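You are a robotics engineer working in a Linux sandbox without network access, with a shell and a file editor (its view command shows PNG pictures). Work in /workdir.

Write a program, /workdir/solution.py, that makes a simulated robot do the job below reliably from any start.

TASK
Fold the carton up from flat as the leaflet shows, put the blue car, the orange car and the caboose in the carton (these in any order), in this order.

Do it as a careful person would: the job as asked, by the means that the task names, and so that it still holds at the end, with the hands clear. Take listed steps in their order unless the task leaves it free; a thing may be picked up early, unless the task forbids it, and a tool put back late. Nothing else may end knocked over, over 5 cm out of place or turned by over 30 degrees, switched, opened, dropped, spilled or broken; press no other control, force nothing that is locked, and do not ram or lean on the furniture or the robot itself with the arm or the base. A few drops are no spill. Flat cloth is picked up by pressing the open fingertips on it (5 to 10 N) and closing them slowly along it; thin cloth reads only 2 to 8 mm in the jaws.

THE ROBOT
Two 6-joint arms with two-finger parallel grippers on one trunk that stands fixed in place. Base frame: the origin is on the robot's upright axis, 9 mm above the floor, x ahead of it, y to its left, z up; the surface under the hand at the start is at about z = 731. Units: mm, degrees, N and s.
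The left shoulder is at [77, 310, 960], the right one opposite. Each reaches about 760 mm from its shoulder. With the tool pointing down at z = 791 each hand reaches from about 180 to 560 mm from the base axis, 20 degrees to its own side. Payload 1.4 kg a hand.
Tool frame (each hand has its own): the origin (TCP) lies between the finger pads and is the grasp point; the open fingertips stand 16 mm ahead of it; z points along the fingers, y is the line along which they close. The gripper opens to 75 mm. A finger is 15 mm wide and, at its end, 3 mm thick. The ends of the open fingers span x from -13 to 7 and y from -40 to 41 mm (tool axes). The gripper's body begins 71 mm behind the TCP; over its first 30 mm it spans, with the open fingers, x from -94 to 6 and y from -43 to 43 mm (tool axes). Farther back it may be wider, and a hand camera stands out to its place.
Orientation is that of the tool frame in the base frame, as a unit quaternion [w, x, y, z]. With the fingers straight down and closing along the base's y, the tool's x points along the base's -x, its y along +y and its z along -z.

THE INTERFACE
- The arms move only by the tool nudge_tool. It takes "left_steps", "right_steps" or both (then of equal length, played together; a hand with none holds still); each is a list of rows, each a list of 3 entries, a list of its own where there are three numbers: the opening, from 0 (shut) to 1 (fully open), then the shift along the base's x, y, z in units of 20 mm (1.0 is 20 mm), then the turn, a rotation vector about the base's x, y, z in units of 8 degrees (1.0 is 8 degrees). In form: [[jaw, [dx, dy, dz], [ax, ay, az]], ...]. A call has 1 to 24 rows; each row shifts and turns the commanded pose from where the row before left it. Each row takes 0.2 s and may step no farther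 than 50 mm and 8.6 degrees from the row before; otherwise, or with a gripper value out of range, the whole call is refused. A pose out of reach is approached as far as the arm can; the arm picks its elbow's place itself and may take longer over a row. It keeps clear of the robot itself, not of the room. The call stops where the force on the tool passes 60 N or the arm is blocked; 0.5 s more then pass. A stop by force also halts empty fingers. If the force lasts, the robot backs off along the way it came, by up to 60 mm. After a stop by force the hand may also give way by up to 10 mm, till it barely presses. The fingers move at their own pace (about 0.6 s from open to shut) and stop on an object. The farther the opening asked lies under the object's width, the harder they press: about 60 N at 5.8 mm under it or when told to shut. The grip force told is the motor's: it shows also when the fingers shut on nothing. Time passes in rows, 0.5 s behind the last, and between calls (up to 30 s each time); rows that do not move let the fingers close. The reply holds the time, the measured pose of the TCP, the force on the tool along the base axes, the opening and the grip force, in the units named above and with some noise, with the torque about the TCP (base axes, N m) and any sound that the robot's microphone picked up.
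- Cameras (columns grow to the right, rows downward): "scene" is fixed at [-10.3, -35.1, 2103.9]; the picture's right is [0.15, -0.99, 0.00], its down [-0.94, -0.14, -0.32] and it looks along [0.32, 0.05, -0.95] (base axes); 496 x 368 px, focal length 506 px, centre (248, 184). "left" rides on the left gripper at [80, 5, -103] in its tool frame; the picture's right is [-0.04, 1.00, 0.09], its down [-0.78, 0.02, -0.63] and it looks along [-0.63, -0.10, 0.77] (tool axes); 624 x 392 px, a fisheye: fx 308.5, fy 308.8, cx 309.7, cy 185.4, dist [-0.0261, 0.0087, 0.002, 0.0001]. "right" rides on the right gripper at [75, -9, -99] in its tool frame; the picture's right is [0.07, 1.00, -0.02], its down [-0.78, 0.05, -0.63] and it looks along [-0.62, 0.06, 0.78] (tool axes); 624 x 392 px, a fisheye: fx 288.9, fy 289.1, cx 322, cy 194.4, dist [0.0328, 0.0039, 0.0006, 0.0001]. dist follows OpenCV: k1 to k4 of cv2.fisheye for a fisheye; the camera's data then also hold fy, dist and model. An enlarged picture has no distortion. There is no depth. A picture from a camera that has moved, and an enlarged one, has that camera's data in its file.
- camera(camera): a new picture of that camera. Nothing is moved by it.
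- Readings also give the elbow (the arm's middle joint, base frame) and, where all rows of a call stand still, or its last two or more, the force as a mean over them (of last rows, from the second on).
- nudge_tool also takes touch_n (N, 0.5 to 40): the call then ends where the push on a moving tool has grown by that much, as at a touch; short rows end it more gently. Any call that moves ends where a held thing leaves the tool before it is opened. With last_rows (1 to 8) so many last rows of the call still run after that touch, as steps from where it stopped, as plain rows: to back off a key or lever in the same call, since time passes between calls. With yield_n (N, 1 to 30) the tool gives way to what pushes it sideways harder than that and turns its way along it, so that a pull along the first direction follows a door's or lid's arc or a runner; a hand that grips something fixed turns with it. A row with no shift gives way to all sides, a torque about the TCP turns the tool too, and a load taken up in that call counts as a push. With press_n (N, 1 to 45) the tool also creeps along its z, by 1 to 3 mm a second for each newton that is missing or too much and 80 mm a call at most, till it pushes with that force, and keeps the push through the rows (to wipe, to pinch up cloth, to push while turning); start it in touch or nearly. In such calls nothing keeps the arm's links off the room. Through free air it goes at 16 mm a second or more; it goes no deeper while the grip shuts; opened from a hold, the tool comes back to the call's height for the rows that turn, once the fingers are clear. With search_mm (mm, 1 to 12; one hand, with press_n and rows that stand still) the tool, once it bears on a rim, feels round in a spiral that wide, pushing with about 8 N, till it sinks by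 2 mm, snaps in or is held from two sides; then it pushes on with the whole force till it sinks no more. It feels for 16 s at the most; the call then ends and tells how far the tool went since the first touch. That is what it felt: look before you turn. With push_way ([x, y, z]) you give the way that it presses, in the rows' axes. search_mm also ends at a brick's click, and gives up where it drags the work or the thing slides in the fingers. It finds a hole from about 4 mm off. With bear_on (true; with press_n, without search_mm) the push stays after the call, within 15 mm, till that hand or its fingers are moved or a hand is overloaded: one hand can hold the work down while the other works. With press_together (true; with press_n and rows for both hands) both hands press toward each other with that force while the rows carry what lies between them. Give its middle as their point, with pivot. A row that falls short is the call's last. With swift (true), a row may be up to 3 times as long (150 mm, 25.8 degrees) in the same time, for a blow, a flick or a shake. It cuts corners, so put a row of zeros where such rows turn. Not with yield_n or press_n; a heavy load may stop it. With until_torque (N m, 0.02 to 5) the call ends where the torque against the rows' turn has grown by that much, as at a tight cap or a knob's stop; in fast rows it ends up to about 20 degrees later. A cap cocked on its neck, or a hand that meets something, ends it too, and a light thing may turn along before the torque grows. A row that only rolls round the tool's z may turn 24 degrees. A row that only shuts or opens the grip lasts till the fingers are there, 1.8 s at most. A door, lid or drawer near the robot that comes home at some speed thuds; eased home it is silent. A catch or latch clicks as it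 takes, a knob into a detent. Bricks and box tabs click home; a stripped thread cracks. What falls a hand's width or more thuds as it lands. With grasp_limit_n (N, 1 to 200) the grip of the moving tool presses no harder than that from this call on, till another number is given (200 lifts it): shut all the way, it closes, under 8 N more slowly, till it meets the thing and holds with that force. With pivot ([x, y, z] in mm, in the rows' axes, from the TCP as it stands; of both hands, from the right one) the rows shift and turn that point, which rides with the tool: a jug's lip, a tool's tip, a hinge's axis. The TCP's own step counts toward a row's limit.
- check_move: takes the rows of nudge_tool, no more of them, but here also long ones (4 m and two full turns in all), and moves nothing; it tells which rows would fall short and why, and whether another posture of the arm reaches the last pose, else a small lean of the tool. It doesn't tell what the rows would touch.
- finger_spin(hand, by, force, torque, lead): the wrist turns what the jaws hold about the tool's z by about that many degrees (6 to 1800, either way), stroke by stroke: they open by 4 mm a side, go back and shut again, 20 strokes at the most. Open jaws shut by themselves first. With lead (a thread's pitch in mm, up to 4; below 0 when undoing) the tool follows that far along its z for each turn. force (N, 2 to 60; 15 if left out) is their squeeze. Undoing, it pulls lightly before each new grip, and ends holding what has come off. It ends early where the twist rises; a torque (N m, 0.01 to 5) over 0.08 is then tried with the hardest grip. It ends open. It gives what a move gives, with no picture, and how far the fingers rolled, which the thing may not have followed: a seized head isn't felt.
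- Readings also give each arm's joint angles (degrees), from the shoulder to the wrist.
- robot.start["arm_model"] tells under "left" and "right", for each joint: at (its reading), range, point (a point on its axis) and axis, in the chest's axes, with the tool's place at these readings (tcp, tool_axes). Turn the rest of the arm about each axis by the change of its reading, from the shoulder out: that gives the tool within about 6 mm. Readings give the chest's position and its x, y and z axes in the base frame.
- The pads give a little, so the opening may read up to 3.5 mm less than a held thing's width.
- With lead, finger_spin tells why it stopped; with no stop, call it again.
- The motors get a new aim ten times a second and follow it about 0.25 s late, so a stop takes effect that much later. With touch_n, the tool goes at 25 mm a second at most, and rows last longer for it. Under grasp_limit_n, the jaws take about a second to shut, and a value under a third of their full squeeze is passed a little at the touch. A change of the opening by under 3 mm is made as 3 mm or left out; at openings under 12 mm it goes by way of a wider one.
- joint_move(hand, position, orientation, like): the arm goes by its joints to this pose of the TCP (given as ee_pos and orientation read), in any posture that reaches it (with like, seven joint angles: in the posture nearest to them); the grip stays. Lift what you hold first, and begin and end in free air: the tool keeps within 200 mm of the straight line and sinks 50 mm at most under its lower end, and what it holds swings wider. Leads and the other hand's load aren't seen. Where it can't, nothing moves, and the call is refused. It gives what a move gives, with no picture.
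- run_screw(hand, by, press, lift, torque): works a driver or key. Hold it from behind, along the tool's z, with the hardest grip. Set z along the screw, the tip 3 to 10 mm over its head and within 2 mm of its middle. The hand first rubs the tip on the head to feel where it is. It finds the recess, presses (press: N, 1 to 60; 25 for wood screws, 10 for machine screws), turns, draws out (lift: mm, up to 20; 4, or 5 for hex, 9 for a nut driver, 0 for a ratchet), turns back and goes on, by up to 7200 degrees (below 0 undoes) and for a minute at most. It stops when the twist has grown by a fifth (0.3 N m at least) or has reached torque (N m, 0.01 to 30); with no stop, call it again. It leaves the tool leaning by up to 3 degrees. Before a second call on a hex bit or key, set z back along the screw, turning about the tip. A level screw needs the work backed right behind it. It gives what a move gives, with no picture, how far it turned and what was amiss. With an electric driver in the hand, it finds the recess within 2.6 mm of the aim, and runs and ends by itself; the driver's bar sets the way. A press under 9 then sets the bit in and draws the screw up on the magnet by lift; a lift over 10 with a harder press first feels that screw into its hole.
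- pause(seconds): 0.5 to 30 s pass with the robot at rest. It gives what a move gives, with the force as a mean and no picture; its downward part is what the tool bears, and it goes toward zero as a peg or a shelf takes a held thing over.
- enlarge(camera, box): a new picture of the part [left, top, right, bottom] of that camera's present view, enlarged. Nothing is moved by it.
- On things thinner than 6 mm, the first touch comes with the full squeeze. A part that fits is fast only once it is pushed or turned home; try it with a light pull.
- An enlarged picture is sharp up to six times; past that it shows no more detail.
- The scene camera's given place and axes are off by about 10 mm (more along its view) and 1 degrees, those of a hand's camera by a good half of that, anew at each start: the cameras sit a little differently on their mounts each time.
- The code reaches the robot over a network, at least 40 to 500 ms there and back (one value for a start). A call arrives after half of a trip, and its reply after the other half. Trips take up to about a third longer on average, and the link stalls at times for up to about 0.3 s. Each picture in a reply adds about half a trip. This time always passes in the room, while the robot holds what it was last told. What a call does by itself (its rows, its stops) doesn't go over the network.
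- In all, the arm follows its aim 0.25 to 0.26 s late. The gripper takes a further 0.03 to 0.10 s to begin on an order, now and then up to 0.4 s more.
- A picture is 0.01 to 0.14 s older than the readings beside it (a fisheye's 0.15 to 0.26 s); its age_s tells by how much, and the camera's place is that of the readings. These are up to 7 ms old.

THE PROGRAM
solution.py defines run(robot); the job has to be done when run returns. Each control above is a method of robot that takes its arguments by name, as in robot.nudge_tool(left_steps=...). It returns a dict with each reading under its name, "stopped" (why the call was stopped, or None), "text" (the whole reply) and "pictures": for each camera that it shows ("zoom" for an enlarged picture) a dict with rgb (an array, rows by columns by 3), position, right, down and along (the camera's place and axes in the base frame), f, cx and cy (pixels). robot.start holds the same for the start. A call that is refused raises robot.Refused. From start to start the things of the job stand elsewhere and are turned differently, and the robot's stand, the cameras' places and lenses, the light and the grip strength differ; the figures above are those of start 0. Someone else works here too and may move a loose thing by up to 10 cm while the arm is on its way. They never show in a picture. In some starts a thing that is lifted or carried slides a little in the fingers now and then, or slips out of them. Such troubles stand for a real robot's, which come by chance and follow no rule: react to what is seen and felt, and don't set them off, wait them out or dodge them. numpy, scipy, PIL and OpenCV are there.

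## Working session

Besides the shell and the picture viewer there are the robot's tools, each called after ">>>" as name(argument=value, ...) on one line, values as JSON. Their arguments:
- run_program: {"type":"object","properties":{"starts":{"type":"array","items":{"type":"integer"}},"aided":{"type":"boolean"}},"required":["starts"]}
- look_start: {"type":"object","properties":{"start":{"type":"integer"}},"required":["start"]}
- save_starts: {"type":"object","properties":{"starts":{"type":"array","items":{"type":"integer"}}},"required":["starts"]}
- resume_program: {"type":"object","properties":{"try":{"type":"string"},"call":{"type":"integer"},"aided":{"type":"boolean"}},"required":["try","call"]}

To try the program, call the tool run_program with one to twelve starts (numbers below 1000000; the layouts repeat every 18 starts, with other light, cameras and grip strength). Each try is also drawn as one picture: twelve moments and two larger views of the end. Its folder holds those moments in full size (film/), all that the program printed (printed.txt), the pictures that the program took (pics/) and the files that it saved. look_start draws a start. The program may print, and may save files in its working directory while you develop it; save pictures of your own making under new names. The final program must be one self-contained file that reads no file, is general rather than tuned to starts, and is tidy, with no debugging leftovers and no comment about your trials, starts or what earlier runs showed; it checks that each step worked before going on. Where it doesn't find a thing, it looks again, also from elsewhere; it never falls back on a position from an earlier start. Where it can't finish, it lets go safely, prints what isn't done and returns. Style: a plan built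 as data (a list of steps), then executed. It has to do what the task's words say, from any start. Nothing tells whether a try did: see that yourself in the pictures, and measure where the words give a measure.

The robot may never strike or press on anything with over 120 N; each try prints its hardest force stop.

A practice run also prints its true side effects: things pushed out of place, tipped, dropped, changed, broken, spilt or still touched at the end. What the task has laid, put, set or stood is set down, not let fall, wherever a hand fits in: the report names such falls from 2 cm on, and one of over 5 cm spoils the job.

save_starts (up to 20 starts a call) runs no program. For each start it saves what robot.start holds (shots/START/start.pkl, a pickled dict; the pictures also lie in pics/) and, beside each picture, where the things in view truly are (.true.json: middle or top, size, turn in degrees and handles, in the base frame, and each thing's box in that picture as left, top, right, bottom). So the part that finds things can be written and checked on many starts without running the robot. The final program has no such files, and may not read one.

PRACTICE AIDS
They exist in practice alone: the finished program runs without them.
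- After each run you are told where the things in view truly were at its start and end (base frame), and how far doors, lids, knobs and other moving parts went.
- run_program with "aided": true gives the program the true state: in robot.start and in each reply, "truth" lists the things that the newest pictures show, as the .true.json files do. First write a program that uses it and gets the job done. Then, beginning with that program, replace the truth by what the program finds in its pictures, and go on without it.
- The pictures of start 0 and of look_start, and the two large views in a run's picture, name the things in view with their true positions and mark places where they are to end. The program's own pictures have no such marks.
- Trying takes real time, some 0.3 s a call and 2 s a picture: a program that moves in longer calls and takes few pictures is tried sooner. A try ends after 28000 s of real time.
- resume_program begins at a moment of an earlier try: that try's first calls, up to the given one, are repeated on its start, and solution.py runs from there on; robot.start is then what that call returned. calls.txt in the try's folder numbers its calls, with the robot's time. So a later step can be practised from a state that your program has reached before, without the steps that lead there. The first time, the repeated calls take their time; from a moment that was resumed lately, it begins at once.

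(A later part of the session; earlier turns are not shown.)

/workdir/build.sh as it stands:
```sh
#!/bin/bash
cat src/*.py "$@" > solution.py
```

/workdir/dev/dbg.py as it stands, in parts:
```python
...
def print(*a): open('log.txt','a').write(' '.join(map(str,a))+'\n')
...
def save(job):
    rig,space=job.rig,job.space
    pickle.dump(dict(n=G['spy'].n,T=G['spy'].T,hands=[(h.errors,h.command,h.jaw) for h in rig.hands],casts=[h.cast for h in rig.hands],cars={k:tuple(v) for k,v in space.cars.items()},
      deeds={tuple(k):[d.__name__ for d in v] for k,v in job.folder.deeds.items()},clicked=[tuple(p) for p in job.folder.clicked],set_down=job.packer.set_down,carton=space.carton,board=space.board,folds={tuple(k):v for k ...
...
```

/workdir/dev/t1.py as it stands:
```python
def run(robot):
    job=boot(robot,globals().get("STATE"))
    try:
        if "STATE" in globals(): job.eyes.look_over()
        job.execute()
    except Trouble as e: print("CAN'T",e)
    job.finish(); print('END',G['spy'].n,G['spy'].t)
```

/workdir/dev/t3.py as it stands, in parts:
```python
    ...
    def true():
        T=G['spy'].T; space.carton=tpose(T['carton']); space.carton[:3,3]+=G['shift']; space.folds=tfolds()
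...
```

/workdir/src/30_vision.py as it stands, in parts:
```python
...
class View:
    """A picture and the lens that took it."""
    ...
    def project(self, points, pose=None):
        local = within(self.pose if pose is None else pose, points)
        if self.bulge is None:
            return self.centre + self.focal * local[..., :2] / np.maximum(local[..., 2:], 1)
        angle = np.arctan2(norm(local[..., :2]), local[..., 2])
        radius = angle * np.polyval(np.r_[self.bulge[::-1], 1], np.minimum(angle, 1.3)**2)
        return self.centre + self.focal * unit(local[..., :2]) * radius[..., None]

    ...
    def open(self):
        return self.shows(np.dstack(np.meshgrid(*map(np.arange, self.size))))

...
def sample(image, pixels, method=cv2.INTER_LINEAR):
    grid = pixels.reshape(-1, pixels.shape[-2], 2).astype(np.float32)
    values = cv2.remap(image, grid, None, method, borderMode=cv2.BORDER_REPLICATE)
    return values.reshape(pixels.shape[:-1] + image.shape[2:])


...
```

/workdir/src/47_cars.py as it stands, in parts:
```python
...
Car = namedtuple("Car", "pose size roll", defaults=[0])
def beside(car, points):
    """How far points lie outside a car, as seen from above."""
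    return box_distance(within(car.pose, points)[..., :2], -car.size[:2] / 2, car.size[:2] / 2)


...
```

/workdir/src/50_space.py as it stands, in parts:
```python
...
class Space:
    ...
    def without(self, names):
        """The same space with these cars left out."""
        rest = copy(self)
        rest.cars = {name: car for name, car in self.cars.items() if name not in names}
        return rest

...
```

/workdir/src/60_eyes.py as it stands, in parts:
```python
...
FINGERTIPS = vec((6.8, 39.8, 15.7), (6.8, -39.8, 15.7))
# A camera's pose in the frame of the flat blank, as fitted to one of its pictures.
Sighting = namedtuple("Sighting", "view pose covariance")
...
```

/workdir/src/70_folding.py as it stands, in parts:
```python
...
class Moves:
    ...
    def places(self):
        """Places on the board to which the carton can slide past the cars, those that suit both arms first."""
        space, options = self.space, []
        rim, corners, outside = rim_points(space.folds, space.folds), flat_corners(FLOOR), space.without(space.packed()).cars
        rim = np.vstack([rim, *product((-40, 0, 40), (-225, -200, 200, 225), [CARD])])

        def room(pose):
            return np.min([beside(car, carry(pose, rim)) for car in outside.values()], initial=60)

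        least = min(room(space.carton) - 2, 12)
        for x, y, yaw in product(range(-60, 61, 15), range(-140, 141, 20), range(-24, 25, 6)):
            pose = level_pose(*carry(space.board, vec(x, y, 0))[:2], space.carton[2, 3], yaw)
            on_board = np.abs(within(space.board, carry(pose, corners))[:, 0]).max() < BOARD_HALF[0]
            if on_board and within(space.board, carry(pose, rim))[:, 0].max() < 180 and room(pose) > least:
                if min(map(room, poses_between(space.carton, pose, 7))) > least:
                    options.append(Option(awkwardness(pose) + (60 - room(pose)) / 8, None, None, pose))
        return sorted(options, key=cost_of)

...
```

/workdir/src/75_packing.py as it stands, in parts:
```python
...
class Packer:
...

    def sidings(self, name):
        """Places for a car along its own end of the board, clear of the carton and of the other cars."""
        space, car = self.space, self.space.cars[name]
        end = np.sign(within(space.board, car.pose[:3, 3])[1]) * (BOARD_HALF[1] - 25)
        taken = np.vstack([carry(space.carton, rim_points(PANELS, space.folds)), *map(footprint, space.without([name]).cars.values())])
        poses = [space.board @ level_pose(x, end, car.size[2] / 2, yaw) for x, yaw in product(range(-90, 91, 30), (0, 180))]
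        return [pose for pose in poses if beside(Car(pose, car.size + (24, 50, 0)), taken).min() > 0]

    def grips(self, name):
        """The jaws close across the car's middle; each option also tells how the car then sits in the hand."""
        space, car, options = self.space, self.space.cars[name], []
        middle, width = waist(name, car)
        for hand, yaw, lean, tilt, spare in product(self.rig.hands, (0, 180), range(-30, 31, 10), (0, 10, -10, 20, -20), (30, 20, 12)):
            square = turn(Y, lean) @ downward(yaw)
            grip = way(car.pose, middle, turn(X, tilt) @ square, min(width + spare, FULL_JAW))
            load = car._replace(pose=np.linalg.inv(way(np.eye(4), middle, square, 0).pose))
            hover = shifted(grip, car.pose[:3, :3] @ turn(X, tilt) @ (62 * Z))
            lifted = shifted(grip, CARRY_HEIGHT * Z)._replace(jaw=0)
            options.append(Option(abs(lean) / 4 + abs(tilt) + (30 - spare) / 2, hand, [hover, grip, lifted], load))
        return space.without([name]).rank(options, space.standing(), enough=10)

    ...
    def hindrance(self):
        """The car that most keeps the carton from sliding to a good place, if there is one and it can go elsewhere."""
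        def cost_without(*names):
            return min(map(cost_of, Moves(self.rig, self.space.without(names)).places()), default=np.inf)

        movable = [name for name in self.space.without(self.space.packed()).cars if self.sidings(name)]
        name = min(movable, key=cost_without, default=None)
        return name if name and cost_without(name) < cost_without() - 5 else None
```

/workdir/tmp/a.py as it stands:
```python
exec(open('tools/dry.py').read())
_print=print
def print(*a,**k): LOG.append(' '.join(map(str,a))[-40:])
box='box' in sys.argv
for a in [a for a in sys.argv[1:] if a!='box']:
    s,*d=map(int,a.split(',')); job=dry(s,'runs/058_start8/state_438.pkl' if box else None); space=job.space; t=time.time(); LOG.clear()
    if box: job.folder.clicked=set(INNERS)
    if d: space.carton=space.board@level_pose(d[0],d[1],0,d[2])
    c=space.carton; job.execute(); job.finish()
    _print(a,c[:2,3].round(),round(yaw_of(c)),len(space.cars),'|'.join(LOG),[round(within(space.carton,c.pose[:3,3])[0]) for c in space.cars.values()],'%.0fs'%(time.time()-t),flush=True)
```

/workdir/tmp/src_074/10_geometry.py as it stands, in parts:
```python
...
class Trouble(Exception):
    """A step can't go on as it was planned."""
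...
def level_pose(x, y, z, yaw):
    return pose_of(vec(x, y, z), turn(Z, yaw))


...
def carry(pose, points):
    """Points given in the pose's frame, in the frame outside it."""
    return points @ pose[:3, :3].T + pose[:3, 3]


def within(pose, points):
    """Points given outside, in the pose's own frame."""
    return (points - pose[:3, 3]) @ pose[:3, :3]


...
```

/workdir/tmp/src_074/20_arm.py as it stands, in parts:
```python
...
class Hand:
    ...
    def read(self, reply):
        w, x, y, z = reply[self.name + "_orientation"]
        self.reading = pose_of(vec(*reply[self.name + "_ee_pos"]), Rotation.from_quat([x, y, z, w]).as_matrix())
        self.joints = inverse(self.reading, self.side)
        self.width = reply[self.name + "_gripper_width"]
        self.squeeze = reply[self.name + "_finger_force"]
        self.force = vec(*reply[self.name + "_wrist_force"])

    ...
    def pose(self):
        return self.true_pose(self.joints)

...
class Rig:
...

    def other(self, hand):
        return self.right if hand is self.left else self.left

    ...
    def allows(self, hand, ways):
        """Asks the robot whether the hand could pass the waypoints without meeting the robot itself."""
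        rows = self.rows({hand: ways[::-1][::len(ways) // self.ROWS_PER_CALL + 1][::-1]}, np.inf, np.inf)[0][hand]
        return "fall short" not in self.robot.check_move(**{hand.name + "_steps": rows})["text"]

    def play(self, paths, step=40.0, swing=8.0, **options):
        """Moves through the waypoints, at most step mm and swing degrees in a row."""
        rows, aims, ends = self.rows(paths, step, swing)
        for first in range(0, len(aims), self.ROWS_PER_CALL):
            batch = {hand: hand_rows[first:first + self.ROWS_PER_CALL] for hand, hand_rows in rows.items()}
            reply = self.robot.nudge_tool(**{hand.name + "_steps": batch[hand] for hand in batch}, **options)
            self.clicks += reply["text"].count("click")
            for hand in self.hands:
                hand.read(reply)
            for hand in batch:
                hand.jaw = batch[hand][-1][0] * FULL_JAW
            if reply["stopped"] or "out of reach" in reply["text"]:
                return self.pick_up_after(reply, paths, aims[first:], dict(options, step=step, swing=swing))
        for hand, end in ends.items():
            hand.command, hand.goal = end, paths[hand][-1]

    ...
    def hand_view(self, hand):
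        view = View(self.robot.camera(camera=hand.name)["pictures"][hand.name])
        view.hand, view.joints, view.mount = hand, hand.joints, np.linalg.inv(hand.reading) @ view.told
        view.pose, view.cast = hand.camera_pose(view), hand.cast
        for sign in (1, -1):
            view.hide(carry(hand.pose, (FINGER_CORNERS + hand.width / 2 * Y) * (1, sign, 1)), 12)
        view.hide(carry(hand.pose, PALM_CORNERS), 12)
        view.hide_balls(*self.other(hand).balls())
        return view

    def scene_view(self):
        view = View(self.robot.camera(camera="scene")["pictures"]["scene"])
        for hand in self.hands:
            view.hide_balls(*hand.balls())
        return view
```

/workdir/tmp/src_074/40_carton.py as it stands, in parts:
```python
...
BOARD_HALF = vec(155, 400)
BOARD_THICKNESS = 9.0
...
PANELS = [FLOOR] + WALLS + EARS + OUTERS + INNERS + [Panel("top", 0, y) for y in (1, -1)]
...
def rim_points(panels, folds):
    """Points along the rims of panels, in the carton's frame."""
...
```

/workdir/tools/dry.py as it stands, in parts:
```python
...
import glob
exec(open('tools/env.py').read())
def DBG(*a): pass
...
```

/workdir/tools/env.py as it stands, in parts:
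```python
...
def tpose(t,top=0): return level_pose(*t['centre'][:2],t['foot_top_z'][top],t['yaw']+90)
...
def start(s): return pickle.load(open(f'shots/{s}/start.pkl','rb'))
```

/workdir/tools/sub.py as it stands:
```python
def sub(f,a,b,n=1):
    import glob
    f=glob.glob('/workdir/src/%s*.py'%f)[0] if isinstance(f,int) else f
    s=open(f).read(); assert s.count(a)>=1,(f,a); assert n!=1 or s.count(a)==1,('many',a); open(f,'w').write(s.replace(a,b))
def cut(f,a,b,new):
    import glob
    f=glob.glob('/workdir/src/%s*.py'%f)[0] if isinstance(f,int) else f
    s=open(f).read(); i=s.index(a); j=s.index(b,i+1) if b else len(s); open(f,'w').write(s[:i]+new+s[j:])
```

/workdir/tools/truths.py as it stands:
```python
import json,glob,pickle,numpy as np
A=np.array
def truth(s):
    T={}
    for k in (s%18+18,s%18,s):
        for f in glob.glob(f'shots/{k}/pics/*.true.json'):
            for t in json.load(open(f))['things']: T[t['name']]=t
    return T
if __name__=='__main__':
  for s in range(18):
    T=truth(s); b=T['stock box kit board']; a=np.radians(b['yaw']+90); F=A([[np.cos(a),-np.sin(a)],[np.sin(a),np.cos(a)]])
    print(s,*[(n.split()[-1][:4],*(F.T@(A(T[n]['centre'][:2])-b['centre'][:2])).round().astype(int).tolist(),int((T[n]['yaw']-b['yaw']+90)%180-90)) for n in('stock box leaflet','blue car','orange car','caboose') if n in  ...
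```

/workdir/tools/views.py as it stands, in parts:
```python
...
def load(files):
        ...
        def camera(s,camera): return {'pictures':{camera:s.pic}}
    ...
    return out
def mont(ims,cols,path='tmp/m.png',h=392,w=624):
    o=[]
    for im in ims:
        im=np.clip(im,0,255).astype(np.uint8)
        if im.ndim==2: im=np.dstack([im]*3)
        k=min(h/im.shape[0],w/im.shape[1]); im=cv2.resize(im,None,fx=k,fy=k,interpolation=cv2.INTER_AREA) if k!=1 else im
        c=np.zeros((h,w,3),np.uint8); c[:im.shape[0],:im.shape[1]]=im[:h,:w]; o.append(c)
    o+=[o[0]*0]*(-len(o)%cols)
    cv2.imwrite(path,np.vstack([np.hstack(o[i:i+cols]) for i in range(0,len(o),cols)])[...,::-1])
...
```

```bash
cd /workdir; tail -n +10 tmp/o2; python3 - <<'E'
import json
d=json.load(open('shots/22/pics/000_scene.true.json')); print(list(d))
for t in d[[k for k in d if isinstance(d[k],list)][0]]:
    if not t['name'].startswith('carton '): print({k:v for k,v in t.items() if k in('name','centre','size','yaw')})
E
```

```text
17 [388. 150.] 14 3 w-0 10|w-0 10|w-0 10|w+0 8|w+0 8|w+0 8|e-- 14|e++ 17|e-+ 19|e+- 23|o0- 49|MOVED 406 110 -18|o0+ 10|i0+ 5|i0+ 0|i0- 0|i0- 0|bl 16|ca 0|or 6 [-48, 45, -1] 125s
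['time_s', 'things']
{'name': 'carton', 'centre': [268.0, 178.0, 746.0], 'size': [221.0, 163.0, 3.0], 'yaw': -59.0}
{'name': 'blue car', 'centre': [423.0, -67.0, 769.0], 'size': [152.0, 36.0, 44.0], 'yaw': -108.0}
{'name': 'orange car', 'centre': [395.0, -191.0, 770.0], 'size': [152.0, 36.0, 46.0], 'yaw': -169.0}
{'name': 'caboose', 'centre': [208.0, 483.0, 770.0], 'size': [134.0, 36.0, 47.0], 'yaw': -151.0}
{'name': 'stock box kit board', 'centre': [266.0, 177.0, 740.0], 'size': [800.0, 310.0, 9.0], 'yaw': -59.0}
```

```bash
cd /workdir && cat tools/env.py; cat > tmp/t.py <<'E'
exec(open('tools/env.py').read())
from PIL import Image
ims=[]
for s in (22,4,0,2,3,11,15,17):
    st=start(s); T=truth(s); B=tpose(T['stock box kit board'],1); v=View(st['pictures']['scene'])
    y,x=np.meshgrid(np.arange(750,-750,-3.),np.arange(330,-330,-3.))
    im=sample(v.rgb,v.project(carry(B,np.dstack([x,y,0*x-9])))).astype(np.uint8).copy()
    for yy in (-500,-400,400,500): im[::3,int((750-yy)/3)]=(255,0,0)
    cv2.putText(im,str(s),(5,20),0,.7,(255,255,0),2); ims.append(im)
Image.fromarray(np.vstack([np.hstack(ims[i:i+2]) for i in range(0,8,2)])).save('tmp/m.png')
E
python3 tmp/t.py
```

```text
import glob,pickle,sys,json,time
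sys.path.insert(0,'tools')
for _f in sorted(glob.glob('src/*.py')): exec(compile(open(_f).read(),_f,'exec'))
np.set_printoptions(suppress=True,precision=1,linewidth=170)
from truths import truth
def tpose(t,top=0): return level_pose(*t['centre'][:2],t['foot_top_z'][top],t['yaw']+90)
class Fake:
    def __init__(s,st): s.start=st
    def camera(s,camera): return s.start
def start(s): return pickle.load(open(f'shots/{s}/start.pkl','rb'))
```

View /workdir/tmp/m.png

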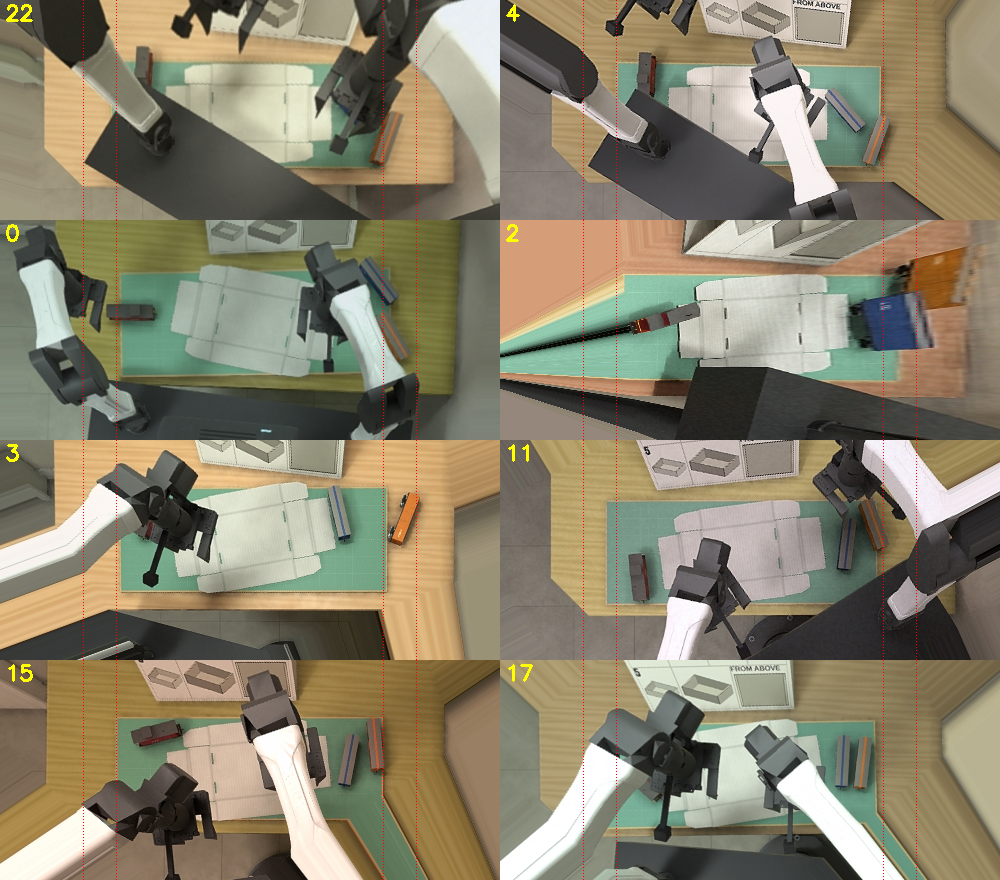

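```bash
cd /workdir && cat > tmp/e.py <<'E'
exec(open('tools/sub.py').read())
cut(75,'    def sidings(self, name):','    def grips(self, name):','''    def sidings(self, name):
        """Places for a car on the table along its own end of the board, clear of the carton and of the other cars."""
        space, car = self.space, self.space.cars[name]
        y, z = np.sign(within(space.board, car.pose[:3, 3])[1]) * (BOARD_HALF[1] + 40), car.size[2] / 2 - BOARD_THICKNESS
        taken = np.vstack([carry(space.carton, rim_points(PANELS, space.folds)), *map(footprint, space.without([name]).cars.values())])
        poses = [space.board @ level_pose(x, y, z, yaw) for x, yaw in product((-90, 90, 115), (0, 180))]
        return [pose for pose in poses if beside(Car(pose, car.size + (20, 50, 0)), taken).min() > 0]

''')
sub(75,'cost_without() - 5 else','cost_without() - 1 else')
sub(70,'range(-140, 141, 20), range(-24, 25, 6)','range(-160, 161, 20), range(-24, 25, 6)')
sub(20,'''    def other(self, hand):''','''    def call(self, control, **arguments):
        try:
            return getattr(self.robot, control)(**arguments)
        except self.robot.Refused as refusal:
            raise Trouble("the robot refuses: %s" % refusal) from None

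    def other(self, hand):''')
sub(20,'self.robot.check_move(**{hand.name + "_steps": rows})','self.call("check_move", **{hand.name + "_steps": rows})')
sub(20,'self.robot.nudge_tool(**{','self.call("nudge_tool", **{')
sub(20,'self.robot.camera(camera=hand.name)','self.call("camera", camera=hand.name)')
sub(20,'self.robot.camera(camera="scene")','self.call("camera", camera="scene")')
E
python3 tmp/e.py; (OMP_NUM_THREADS=1 python3 tmp/a.py 2 3 5 6 7 8 > tmp/o2 2>&1 &) ; OMP_NUM_THREADS=1 timeout 570 python3 tmp/a.py 22
```

```text
22 [268. 178.] 31 3 w+0 47|w+0 47|w+0 5|ack wall: no free way for the right hand|w+0 8|w-0 56|w-0 56|w-0 56|e-- 14|e++ 19|e+- 20|e-+ inf|r ears in: the hands have no room for it|e-+ inf|MOVED 348 39 6|o0+ 2|o0- 43|de walls: no free way for the right hand|o0- 43|MOVED 350 64 0|i0+ 15|i0+ 0|i0- 0|i0- 0|bl 5|or 0|ca 0 [48, -48, 0] 199s
```

```bash
cd /workdir && ./build.sh dev/dbg.py dev/t1.py && rm -rf tmp/src_077 && cp -r src tmp/src_077 && sleep 420; cat tmp/o2; df -h /workdir | tail -1; du -sh runs
```

```text
2 [350. 186.] 19 3 w-0 13|w-0 13|w-0 13|w+0 20|w+0 20|w+0 8|e-- 14|e++ 14|e+- 20|e-+ inf|MOVED 370 211 6|o0+ 2|o0- 55|MOVED 361 187 -18|i0- 5|i0- 0|i0+ 13|i0+ 0|bl 8|ca 0|or 8 [48, -45, 2] 116s
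3 [477. 129.] 25 3 w-0 5|w-0 5|w-0 5|w+0 20|w+0 20|w+0 20|e-+ 11|e-- 15|e++ 18|e+- inf|MOVED 423 134 0|o0- 10|o0+ 59|MOVED 433 96 0|i0+ 0|i0+ 0|i0- 5|i0- 0|or 8|ca 0|bl 8 [-44, 45, 1] 79s
5 [340. 102.] 12 3 w+0 21|w+0 21|w+0 8|w-0 41|MOVED 389 88 0|w-0 9|w-0 9|e-+ 14|e-- 15|e+- 23|e++ inf|MOVED 397 49 18|o0+ 0|o0- 2|i0- 0|i0+ 0|i0+ 0|i0- 0|bl 2|ca 0|or 2 [-48, 45, -1] 155s
6 [317.  74.] -3 3 w+0 34|w+0 34|w+0 18|w-0 inf|MOVED 377 90 0|w-0 13|w-0 13|e++ 11|e-+ 14|e-- 15|e+- inf|MOVED 317 74 0|o0+ 2|o0- inf|MOVED 381 150 0|i0+ 0|i0+ 0|i0- 5|i0- 0|bl 8|ca 0|or 8 [-48, 45, 0] 131s
7 [374. 164.] 5 3 w+0 12|w+0 12|w+0 5|w-0 16|w-0 16|w-0 16|e-- 14|e-+ 18|e++ 19|e+- 16|o0+ 0|o0- 20|i0+ 0|i0+ 0|i0- 5|i0- 0|bl 8|ca 2|or 8 [-48, 45, -1] 113s
/dev/vda        252G  3.9G   78G   5% /
2.4G	runs
```

>>> run_program(starts=[22,21,19,23,24,27], aided=true)

```text
start 22: the program ran to its end; ended at 1354 s after 734 calls; force stops 0; side effects: none; picture: runs/077_start22/film.png
truly, at the start (base frame, mm): carton middle [268.0, 178.0, 746.0], turned -59.0 degrees; blue car middle [423.0, -67.0, 769.0], turned -108.0 degrees; carton inside top [272.0, 180.0, 747.0], turned -59.0 degrees; orange car middle [395.0, -191.0, 770.0], turned -169.0 degrees; caboose middle [208.0, 483.0, 770.0], turned -151.0 degrees; carton right front ear middle [247.0, -3.0, 746.0], turned to 0.0 degrees (shut 90.0, open 0.0); carton back wall middle [364.0, 235.0, 746.0], turned to 0.0 degrees (shut 90.0, open 0.0); stock box kit board middle [266.0, 177.0, 740.0], turned -59.0 degrees; carton right wall top middle [358.0, 27.0, 746.0], turned to 0.0 degrees (shut 90.0, open 0.0); carton left back ear middle [289.0, 359.0, 746.0], turned to 0.0 degrees (shut 90.0, open 0.0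); carton right inner wall middle [375.0, -1.0, 746.0], turned to 0.0 degrees (shut 90.0, open 0.0); carton right outer wall middle [341.0, 56.0, 746.0], turned to 0.0 degrees (shut 90.0, open 0.0); carton left outer wall middle [195.0, 299.0, 746.0], turned to 0.0 degrees (shut 90.0, open 0.0); carton left wall top middle [178.0, 328.0, 746.0], turned to -0.0 degrees (shut 90.0, open 0.0); carton left inner wall middle [161.0, 357.0, 746.0], turned to -0.0 degrees (shut 90.0, open 0.0); carton front wall middle [172.0, 120.0, 746.0], turned to 0.0 degrees (shut 90.0, open 0.0)
truly, at the end (base frame, mm): carton middle [324.0, 192.0, 746.0], turned -86.0 degrees; blue car middle [571.0, -155.0, 760.0], turned -149.0 degrees; carton inside top [328.0, 192.0, 747.0], turned -86.0 degrees; orange car middle [394.0, -191.0, 770.0], turned -169.0 degrees; caboose middle [209.0, 483.0, 770.0], turned -151.0 degrees; carton left inner wall middle [312.0, 380.0, 800.0], turned to 3.7 degrees (shut 90.0, open 0.0); carton left front ear middle [261.0, 303.0, 784.0], turned to 77.6 degrees (shut 90.0, open 0.0); carton left wall top middle [313.0, 361.0, 772.0], turned to 28.6 degrees (shut 90.0, open 0.0); carton left back ear middle [371.0, 308.0, 784.0], turned to 81.4 degrees (shut 90.0, open 0.0); carton left outer wall middle [315.0, 331.0, 758.0], turned to 23.0 degrees (shut 90.0, open 0.0); carton front wall middle [234.0, 186.0, 775.0], turned to 73.3 degrees (shut 90.0, open 0.0); carton back wall middle [414.0, 197.0, 775.0], turned to 73.6 degrees (shut 90.0, open 0.0); stock box kit board middle [266.0, 177.0, 740.0], turned -59.0 degrees; carton right front ear middle [276.0, 76.0, 784.0], turned to 81.9 degrees (shut 90.0, open 0.0); carton right inner wall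 middle [333.0, 47.0, 825.0], turned to 1.5 degrees (shut 90.0, open 0.0); carton right back ear middle [386.0, 81.0, 784.0], turned to 78.7 degrees (shut 90.0, open 0.0)
truly, parts that move: carton right front ear turns from 90 (shut) to 0 (open) degrees: 0 at the start, -1 to 111.3 on the way, 81.9 at the end; carton back wall turns from 90 (shut) to 0 (open) degrees: 0 at the start, 0 to 103 on the way, 73.6 at the end; carton right wall top turns from 90 (shut) to 0 (open) degrees: 0 at the start, 0 to 101 on the way, 57.3 at the end; carton left back ear turns from 90 (shut) to 0 (open) degrees: 0 at the start, -3.1 to 81.9 on the way, 81.4 at the end; carton right inner wall turns from 90 (shut) to 0 (open) degrees: 0 at the start, -0.6 to 5.6 on the way, 1.5 at the end; carton right outer wall turns from 90 (shut) to 0 (open) degrees: 0 at the start, -0.5 to 90.4 on the way, 44.9 at the end; carton left outer wall turns from 90 (shut) to 0 (open) degrees: 0 at the start, 0 to 62 on the way, 23 at the end; carton left wall top turns from 90 (shut) to 0 (open) degrees: -0 at the start, -0 to 34.4 on the way, 28.6 at the end

start 21: the program ran to its end; ended at 1378 s after 600 calls; force stops 1, the hardest at 69 N; side effects: none; picture: runs/077_start21/film.png
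truly, at the start (base frame, mm): carton middle [477.0, 129.0, 744.0], turned -65.0 degrees; blue car middle [599.0, -104.0, 767.0], turned -152.0 degrees; carton inside top [481.0, 130.0, 746.0], turned -65.0 degrees; orange car middle [636.0, -287.0, 751.0], turned -2.0 degrees; caboose middle [451.0, 430.0, 768.0], turned 173.0 degrees; carton left front ear middle [316.0, 213.0, 744.0], turned to 0.0 degrees (shut 90.0, open 0.0); carton left outer wall middle [418.0, 257.0, 744.0], turned to 0.0 degrees (shut 90.0, open 0.0); carton left wall top middle [403.0, 288.0, 744.0], turned to -0.0 degrees (shut 90.0, open 0.0); carton left inner wall middle [389.0, 318.0, 744.0], turned to -0.0 degrees (shut 90.0, open 0.0); carton front wall middle [376.0, 82.0, 744.0], turned to -0.0 degrees (shut 90.0, open 0.0); stock box kit board middle [472.0, 127.0, 738.0], turned -75.0 degrees; carton left back ear middle [517.0, 307.0, 744.0], turned to 0.0 degrees (shut 90.0, open 0.0); caboose second wheelset middle [480.0, 426.0, 748.0], turned to -0.0 degrees (shut 0.0, open 360.0); carton back wall middle [579.0, 176.0, 744.0], turned to -0.0 degrees (shut 90.0, open 0.0); orange car first wheelset middle [579.0, -265.0, 751.0], turned to 12.1 degrees (shut 0.0, open 360.0); carton right front ear middle [438.0, -49.0, 744.0], turned to 0.0 degrees (shut 90.0, open 0.0)
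truly, at the end (base frame, mm): carton middle [433.0, -4.0, 744.0], turned -89.0 degrees; blue car middle [600.0, -104.0, 767.0], turned -152.0 degrees; carton inside top [437.0, -4.0, 746.0], turned -89.0 degrees; orange car middle [636.0, -287.0, 751.0], turned -2.0 degrees; caboose middle [454.0, 465.0, 760.0], turned 177.0 degrees; caboose fourth wheelset middle [406.0, 448.0, 759.0], turned to -5.9 degrees (shut 0.0, open 360.0); caboose third wheelset middle [424.0, 447.0, 759.0], turned to -7.3 degrees (shut 0.0, open 360.0); carton right inner wall middle [435.0, -146.0, 826.0], turned to 1.3 degrees (shut 90.0, open 0.0); carton right wall top middle [435.0, -154.0, 794.0], turned to 53.2 degrees (shut 90.0, open 0.0); carton left inner wall middle [431.0, 156.0, 803.0], turned to 1.3 degrees (shut 90.0, open 0.0); carton right front ear middle [379.0, -118.0, 783.0], turned to 80.4 degrees (shut 90.0, open 0.0); carton left wall top middle [431.0, 163.0, 770.0], turned to 78.9 degrees (shut 90.0, open 0.0); carton left front ear middle [376.0, 112.0, 783.0], turned to 75.5 degrees (shut 90.0, open 0.0); caboose second wheelset middle [482.0, 444.0, 759.0], turned to 1.3 degrees (shut 0.0, open 360.0); carton right outer wall middle [434.0, -134.0, 767.0], turned to 49.0 degrees (shut 90.0, open 0.0); caboose first wheelset middle [501.0, 443.0, 759.0], turned to -1.0 degrees (shut 0.0, open 360.0)
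truly, parts that move: carton left front ear turns from 90 (shut) to 0 (open) degrees: 0 at the start, -1 to 119.4 on the way, 75.5 at the end; carton left outer wall turns from 90 (shut) to 0 (open) degrees: 0 at the start, 0 to 91.2 on the way, 21.8 at the end; carton left wall top turns from 90 (shut) to 0 (open) degrees: -0 at the start, -0 to 133.2 on the way, 78.9 at the end; carton left inner wall turns from 90 (shut) to 0 (open) degrees: -0 at the start, -9.7 to 7.5 on the way, 1.3 at the end; carton front wall turns from 90 (shut) to 0 (open) degrees: -0 at the start, -0 to 106.4 on the way, 72.4 at the end; carton left back ear turns from 90 (shut) to 0 (open) degrees: 0 at the start, -1 to 107.5 on the way, 76.2 at the end; caboose second wheelset turns from 0 (shut) to 360 (open) degrees: -0 at the start, -0.2 to 1.3 on the way, 1.3 at the end; carton back wall turns from 90 (shut) to 0 (open) degrees: -0 at the start, -0 to 104.3 on the way, 72.4 at the end

start 19: the program ran to its end; ended at 1545 s after 688 calls; force stops 2, the hardest at 63 N; side effects: none; picture: runs/077_start19/film.png
truly, at the start (base frame, mm): carton middle [413.0, 116.0, 757.0], turned -77.0 degrees; blue car middle [362.0, -189.0, 780.0], turned -115.0 degrees; carton inside top [417.0, 117.0, 759.0], turned -77.0 degrees; orange car middle [508.0, -278.0, 778.0], turned 120.0 degrees; caboose middle [432.0, 466.0, 783.0], turned 179.0 degrees; carton left outer wall middle [382.0, 254.0, 757.0], turned to 0.0 degrees (shut 90.0, open 0.0); carton left wall top middle [374.0, 288.0, 757.0], turned to 0.0 degrees (shut 90.0, open 0.0); carton left inner wall middle [367.0, 320.0, 757.0], turned to 0.0 degrees (shut 90.0, open 0.0); carton left front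 ear middle [273.0, 233.0, 757.0], turned to 0.0 degrees (shut 90.0, open 0.0); carton left back ear middle [489.0, 282.0, 757.0], turned to 0.0 degrees (shut 90.0, open 0.0); stock box kit board middle [409.0, 113.0, 751.0], turned -82.0 degrees; carton front wall middle [303.0, 92.0, 757.0], turned to 0.0 degrees (shut 90.0, open 0.0); carton back wall middle [522.0, 141.0, 757.0], turned to 0.0 degrees (shut 90.0, open 0.0); caboose second wheelset middle [463.0, 466.0, 762.0], turned to 0.1 degrees (shut 0.0, open 360.0); carton right outer wall middle [444.0, -22.0, 757.0], turned to 0.0 degrees (shut 90.0, open 0.0); carton right front ear middle [337.0, -49.0, 757.0], turned to 0.0 degrees (shut 90.0, open 0.0)
truly, at the end (base frame, mm): carton middle [382.0, 194.0, 757.0], turned -113.0 degrees; blue car middle [419.0, 183.0, 776.0], turned -112.0 degrees; carton inside top [386.0, 193.0, 759.0], turned -113.0 degrees; orange car middle [388.0, 216.0, 785.0], turned -112.0 degrees; caboose middle [345.0, 227.0, 777.0], turned 67.0 degrees; carton left front ear middle [382.0, 311.0, 787.0], turned to 89.7 degrees (shut 90.0, open 0.0); caboose fourth wheelset middle [345.0, 283.0, 776.0], turned to -164.4 degrees (shut 0.0, open 360.0); carton left wall top middle [424.0, 294.0, 818.0], turned to 90.3 degrees (shut 90.0, open 0.0); caboose third wheelset middle [337.0, 264.0, 776.0], turned to -165.1 degrees (shut 0.0, open 360.0); carton front wall middle [307.0, 226.0, 788.0], turned to 89.4 degrees (shut 90.0, open 0.0); carton left inner wall middle [422.0, 290.0, 788.0], turned to 89.0 degrees (shut 90.0, open 0.0); carton left outer wall middle [425.0, 297.0, 788.0], turned to 89.5 degrees (shut 90.0, open 0.0); caboose second wheelset middle [313.0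, 206.0, 776.0], turned to -151.6 degrees (shut 0.0, open 360.0); caboose first wheelset middle [306.0, 187.0, 776.0], turned to -155.5 degrees (shut 0.0, open 360.0); blue car second wheelset middle [416.0, 226.0, 776.0], turned to -23.4 degrees (shut 0.0, open 360.0); carton left back ear middle [465.0, 277.0, 787.0], turned to 89.7 degrees (shut 90.0, open 0.0)
truly, parts that move: carton left outer wall turns from 90 (shut) to 0 (open) degrees: 0 at the start, 0 to 91.1 on the way, 89.5 at the end; carton left wall top turns from 90 (shut) to 0 (open) degrees: 0 at the start, 0 to 99.6 on the way, 90.3 at the end; carton left inner wall turns from 90 (shut) to 0 (open) degrees: 0 at the start, -0.1 to 113.5 on the way, 89 at the end; carton left front ear turns from 90 (shut) to 0 (open) degrees: 0 at the start, -5.6 to 111.6 on the way, 89.7 at the end; carton left back ear turns from 90 (shut) to 0 (open) degrees: 0 at the start, -1 to 103.5 on the way, 89.7 at the end; carton front wall turns from 90 (shut) to 0 (open) degrees: 0 at the start, 0 to 99.7 on the way, 89.4 at the end; carton back wall turns from 90 (shut) to 0 (open) degrees: 0 at the start, 0 to 101.4 on the way, 89.4 at the end; caboose second wheelset turns from 0 (shut) to 360 (open) degrees: 0.1 at the start, -151.6 to 0.1 on the way, -151.6 at the end

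start 23: the program ran to its end; ended at 1482 s after 597 calls; force stops 0; side effects: none; picture: runs/077_start23/film.png
truly, at the start (base frame, mm): carton middle [340.0, 102.0, 748.0], turned -78.0 degrees; blue car middle [335.0, -260.0, 771.0], turned -85.0 degrees; carton inside top [344.0, 103.0, 750.0], turned -78.0 degrees; orange car middle [496.0, -282.0, 769.0], turned 163.0 degrees; caboose middle [325.0, 433.0, 772.0], turned -107.0 degrees; stock box kit board middle [342.0, 100.0, 742.0], turned -79.0 degrees; carton front wall middle [230.0, 79.0, 748.0], turned to 0.0 degrees (shut 90.0, open 0.0); carton left outer wall middle [312.0, 241.0, 748.0], turned to 0.0 degrees (shut 90.0, open 0.0); carton right inner wall middle [382.0, -103.0, 748.0], turned to 0.0 degrees (shut 90.0, open 0.0); carton right wall top middle [375.0, -70.0, 748.0], turned to 0.0 degrees (shut 90.0, open 0.0); carton right front ear middle [261.0, -62.0, 748.0], turned to 0.0 degrees (shut 90.0, open 0.0); carton left front ear middle [203.0, 221.0, 748.0], turned to 0.0 degrees (shut 90.0, open 0.0); carton right outer wall middle [368.0, -37.0, 748.0], turned to 0.0 degrees (shut 90.0, open 0.0); carton left wall top middle [305.0, 274.0, 748.0], turned to 0.0 degrees (shut 90.0, open 0.0); carton back wall middle [450.0, 124.0, 748.0], turned to 0.0 degrees (shut 90.0, open 0.0); carton left back ear middle [420.0, 266.0, 748.0], turned to 0.0 degrees (shut 90.0, open 0.0)
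truly, at the end (base frame, mm): carton middle [400.0, 86.0, 748.0], turned -91.0 degrees; blue car middle [334.0, -260.0, 771.0], turned -85.0 degrees; carton inside top [404.0, 86.0, 750.0], turned -91.0 degrees; orange car middle [495.0, -281.0, 769.0], turned 163.0 degrees; caboose middle [325.0, 433.0, 772.0], turned -107.0 degrees; carton left inner wall middle [401.0, 216.0, 822.0], turned to 1.5 degrees (shut 90.0, open 0.0); carton left wall top middle [401.0, 236.0, 796.0], turned to 79.0 degrees (shut 90.0, open 0.0); caboose fourth wheelset middle [311.0, 388.0, 752.0], turned to -2.5 degrees (shut 0.0, open 360.0); carton left front ear middle [346.0, 202.0, 787.0], turned to 78.4 degrees (shut 90.0, open 0.0); carton left outer wall middle [401.0, 218.0, 771.0], turned to 47.5 degrees (shut 90.0, open 0.0); carton left back ear middle [458.0, 202.0, 788.0], turned to 76.1 degrees (shut 90.0, open 0.0); carton front wall middle [309.0, 87.0, 778.0], turned to 72.8 degrees (shut 90.0, open 0.0); stock box kit board middle [342.0, 101.0, 742.0], turned -79.0 degrees; carton right wall top middle [398.0, -72.0, 788.0], turned to 74.9 degrees (shut 90.0, open 0.0); carton right inner wall middle [399.0, -56.0, 817.0], turned to 9.6 degrees (shut 90.0, open 0.0); carton back wall middle [491.0, 85.0, 777.0], turned to 70.7 degrees (shut 90.0, open 0.0)
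truly, parts that move: carton front wall turns from 90 (shut) to 0 (open) degrees: 0 at the start, 0 to 92.5 on the way, 72.8 at the end; carton left outer wall turns from 90 (shut) to 0 (open) degrees: 0 at the start, 0 to 90.5 on the way, 47.5 at the end; carton right inner wall turns from 90 (shut) to 0 (open) degrees: 0 at the start, 0 to 25.8 on the way, 9.6 at the end; carton right wall top turns from 90 (shut) to 0 (open) degrees: 0 at the start, 0 to 122.6 on the way, 74.9 at the end; carton right front ear turns from 90 (shut) to 0 (open) degrees: 0 at the start, -5.2 to 91.8 on the way, 84.3 at the end; carton left front ear turns from 90 (shut) to 0 (open) degrees: 0 at the start, -5.2 to 102.7 on the way, 78.4 at the end; carton right outer wall turns from 90 (shut) to 0 (open) degrees: 0 at the start, 0 to 90.4 on the way, 36.1 at the end; carton left wall top turns from 90 (shut) to 0 (open) degrees: 0 at the start, 0 to 123.2 on the way, 79 at the end

start 24: the program ran to its end; ended at 1460 s after 606 calls; force stops 0; side effects: none; picture: runs/077_start24/film.png
truly, at the start (base frame, mm): carton middle [317.0, 74.0, 758.0], turned -93.0 degrees; blue car middle [414.0, -189.0, 781.0], turned -164.0 degrees; carton inside top [321.0, 74.0, 759.0], turned -93.0 degrees; orange car middle [340.0, -328.0, 778.0], turned 137.0 degrees; caboose middle [287.0, 415.0, 781.0], turned -91.0 degrees; carton right wall top middle [309.0, -101.0, 758.0], turned to 0.0 degrees (shut 90.0, open 0.0); carton right outer wall middle [310.0, -67.0, 758.0], turned to 0.0 degrees (shut 90.0, open 0.0); carton right inner wall middle [307.0, -135.0, 758.0], turned to 0.0 degrees (shut 90.0, open 0.0); carton right front ear middle [199.0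, -65.0, 758.0], turned to 0.0 degrees (shut 90.0, open 0.0); carton left outer wall middle [323.0, 215.0, 758.0], turned to 0.0 degrees (shut 90.0, open 0.0); carton left wall top middle [325.0, 249.0, 758.0], turned to 0.0 degrees (shut 90.0, open 0.0); carton left front ear middle [213.0, 223.0, 758.0], turned to 0.0 degrees (shut 90.0, open 0.0); carton right back ear middle [421.0, -76.0, 758.0], turned to 0.0 degrees (shut 90.0, open 0.0); stock box kit board middle [317.0, 74.0, 752.0], turned -93.0 degrees; carton left inner wall middle [326.0, 282.0, 758.0], turned to 0.0 degrees (shut 90.0, open 0.0); carton front wall middle [205.0, 79.0, 758.0], turned to 0.0 degrees (shut 90.0, open 0.0)
truly, at the end (base frame, mm): carton middle [380.0, 86.0, 758.0], turned -90.0 degrees; blue car middle [416.0, -192.0, 781.0], turned -159.0 degrees; carton inside top [384.0, 86.0, 759.0], turned -90.0 degrees; orange car middle [341.0, -328.0, 778.0], turned 137.0 degrees; caboose middle [287.0, 415.0, 781.0], turned -91.0 degrees; orange car fourth wheelset middle [297.0, -287.0, 764.0], turned to 0.0 degrees (shut 0.0, open 360.0); carton left inner wall middle [380.0, 212.0, 832.0], turned to 1.5 degrees (shut 90.0, open 0.0); carton left wall top middle [380.0, 234.0, 807.0], turned to 80.8 degrees (shut 90.0, open 0.0); carton left front ear middle [326.0, 199.0, 796.0], turned to 80.8 degrees (shut 90.0, open 0.0); carton left outer wall middle [380.0, 217.0, 781.0], turned to 49.3 degrees (shut 90.0, open 0.0); carton left back ear middle [436.0, 199.0, 797.0], turned to 82.0 degrees (shut 90.0, open 0.0); carton front wall middle [290.0, 86.0, 787.0], turned to 73.4 degrees (shut 90.0, open 0.0); carton right inner wall middle [381.0, -57.0, 838.0], turned to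 2.0 degrees (shut 90.0, open 0.0); carton right wall top middle [381.0, -65.0, 806.0], turned to 55.1 degrees (shut 90.0, open 0.0); stock box kit board middle [317.0, 74.0, 752.0], turned -93.0 degrees; carton right front ear middle [326.0, -28.0, 796.0], turned to 78.9 degrees (shut 90.0, open 0.0)
truly, parts that move: carton right wall top turns from 90 (shut) to 0 (open) degrees: 0 at the start, 0 to 97.1 on the way, 55.1 at the end; carton right outer wall turns from 90 (shut) to 0 (open) degrees: 0 at the start, 0 to 91.2 on the way, 47.3 at the end; carton right inner wall turns from 90 (shut) to 0 (open) degrees: 0 at the start, 0 to 8.6 on the way, 2 at the end; carton right front ear turns from 90 (shut) to 0 (open) degrees: 0 at the start, -5.1 to 115.3 on the way, 78.9 at the end; carton left outer wall turns from 90 (shut) to 0 (open) degrees: 0 at the start, 0 to 90.7 on the way, 49.3 at the end; carton left wall top turns from 90 (shut) to 0 (open) degrees: 0 at the start, 0 to 128.6 on the way, 80.8 at the end; carton left front ear turns from 90 (shut) to 0 (open) degrees: 0 at the start, -5.1 to 95.5 on the way, 80.8 at the end; carton right back ear turns from 90 (shut) to 0 (open) degrees: 0 at the start, -0.9 to 111.6 on the way, 81.6 at the end

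start 27: the program ran to its end; ended at 1457 s after 656 calls; force stops 0; side effects: none; picture: runs/077_start27/film.png
truly, at the start (base frame, mm): carton middle [319.0, 146.0, 752.0], turned -91.0 degrees; blue car middle [378.0, -144.0, 775.0], turned 6.0 degrees; carton inside top [323.0, 146.0, 753.0], turned -91.0 degrees; orange car middle [302.0, -242.0, 776.0], turned 10.0 degrees; caboose middle [399.0, 519.0, 774.0], turned 168.0 degrees; carton right wall top middle [317.0, -29.0, 752.0], turned to 0.0 degrees (shut 90.0, open 0.0); carton left wall top middle [322.0, 322.0, 752.0], turned to 0.0 degrees (shut 90.0, open 0.0); carton right inner wall middle [317.0, -62.0, 752.0], turned to 0.0 degrees (shut 90.0, open 0.0); carton left outer wall middle [321.0, 288.0, 752.0], turned to 0.0 degrees (shut 90.0, open 0.0); carton right outer wall middle [317.0, 5.0, 752.0], turned to 0.0 degrees (shut 90.0, open 0.0); carton left inner wall middle [322.0, 355.0, 752.0], turned to 0.0 degrees (shut 90.0, open 0.0); carton right front ear middle [207.0, 3.0, 752.0], turned to 0.0 degrees (shut 90.0, open 0.0); carton left back ear middle [432.0, 290.0, 752.0], turned to 0.0 degrees (shut 90.0, open 0.0); carton left front ear middle [210.0, 292.0, 752.0], turned to 0.0 degrees (shut 90.0, open 0.0); carton right back ear middle [428.0, 0.0, 752.0], turned to 0.0 degrees (shut 90.0, open 0.0); carton back wall middle [431.0, 145.0, 752.0], turned to 0.0 degrees (shut 90.0, open 0.0)
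truly, at the end (base frame, mm): carton middle [345.0, 194.0, 752.0], turned -87.0 degrees; blue car middle [384.0, -190.0, 767.0], turned 5.0 degrees; carton inside top [349.0, 194.0, 753.0], turned -87.0 degrees; orange car middle [302.0, -243.0, 776.0], turned 9.0 degrees; caboose middle [399.0, 519.0, 774.0], turned 168.0 degrees; carton left inner wall middle [338.0, 349.0, 821.0], turned to 1.0 degrees (shut 90.0, open 0.0); carton left front ear middle [285.0, 305.0, 790.0], turned to 80.3 degrees (shut 90.0, open 0.0); carton left wall top middle [338.0, 355.0, 789.0], turned to 67.1 degrees (shut 90.0, open 0.0); carton left outer wall middle [339.0, 331.0, 768.0], turned to 33.1 degrees (shut 90.0, open 0.0); carton left back ear middle [395.0, 311.0, 790.0], turned to 78.8 degrees (shut 90.0, open 0.0); blue car first wheelset middle [325.0, -176.0, 767.0], turned to 0.7 degrees (shut 0.0, open 360.0); blue car second wheelset middle [344.0, -174.0, 767.0], turned to -0.1 degrees (shut 0.0, open 360.0); carton front wall middle [255.0, 190.0, 781.0], turned to 72.9 degrees (shut 90.0, open 0.0); blue car third wheelset middle [420.0, -167.0, 767.0], turned to -0.2 degrees (shut 0.0, open 360.0); carton back wall middle [436.0, 198.0, 781.0], turned to 73.0 degrees (shut 90.0, open 0.0); stock box kit board middle [319.0, 142.0, 746.0], turned -89.0 degrees
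truly, parts that move: carton right wall top turns from 90 (shut) to 0 (open) degrees: 0 at the start, 0 to 106.1 on the way, 62.3 at the end; carton left wall top turns from 90 (shut) to 0 (open) degrees: 0 at the start, 0 to 115 on the way, 67.1 at the end; carton right inner wall turns from 90 (shut) to 0 (open) degrees: 0 at the start, 0 to 6.2 on the way, 2.8 at the end; carton left outer wall turns from 90 (shut) to 0 (open) degrees: 0 at the start, 0 to 90.8 on the way, 33.1 at the end; carton right outer wall turns from 90 (shut) to 0 (open) degrees: 0 at the start, 0 to 90.9 on the way, 46.6 at the end; carton left inner wall turns from 90 (shut) to 0 (open) degrees: 0 at the start, -0.5 to 5.3 on the way, 1 at the end; carton right front ear turns from 90 (shut) to 0 (open) degrees: 0 at the start, -5.8 to 106.9 on the way, 88 at the end; carton left back ear turns from 90 (shut) to 0 (open) degrees: 0 at the start, -6.1 to 106.8 on the way, 78.8 at the end
```

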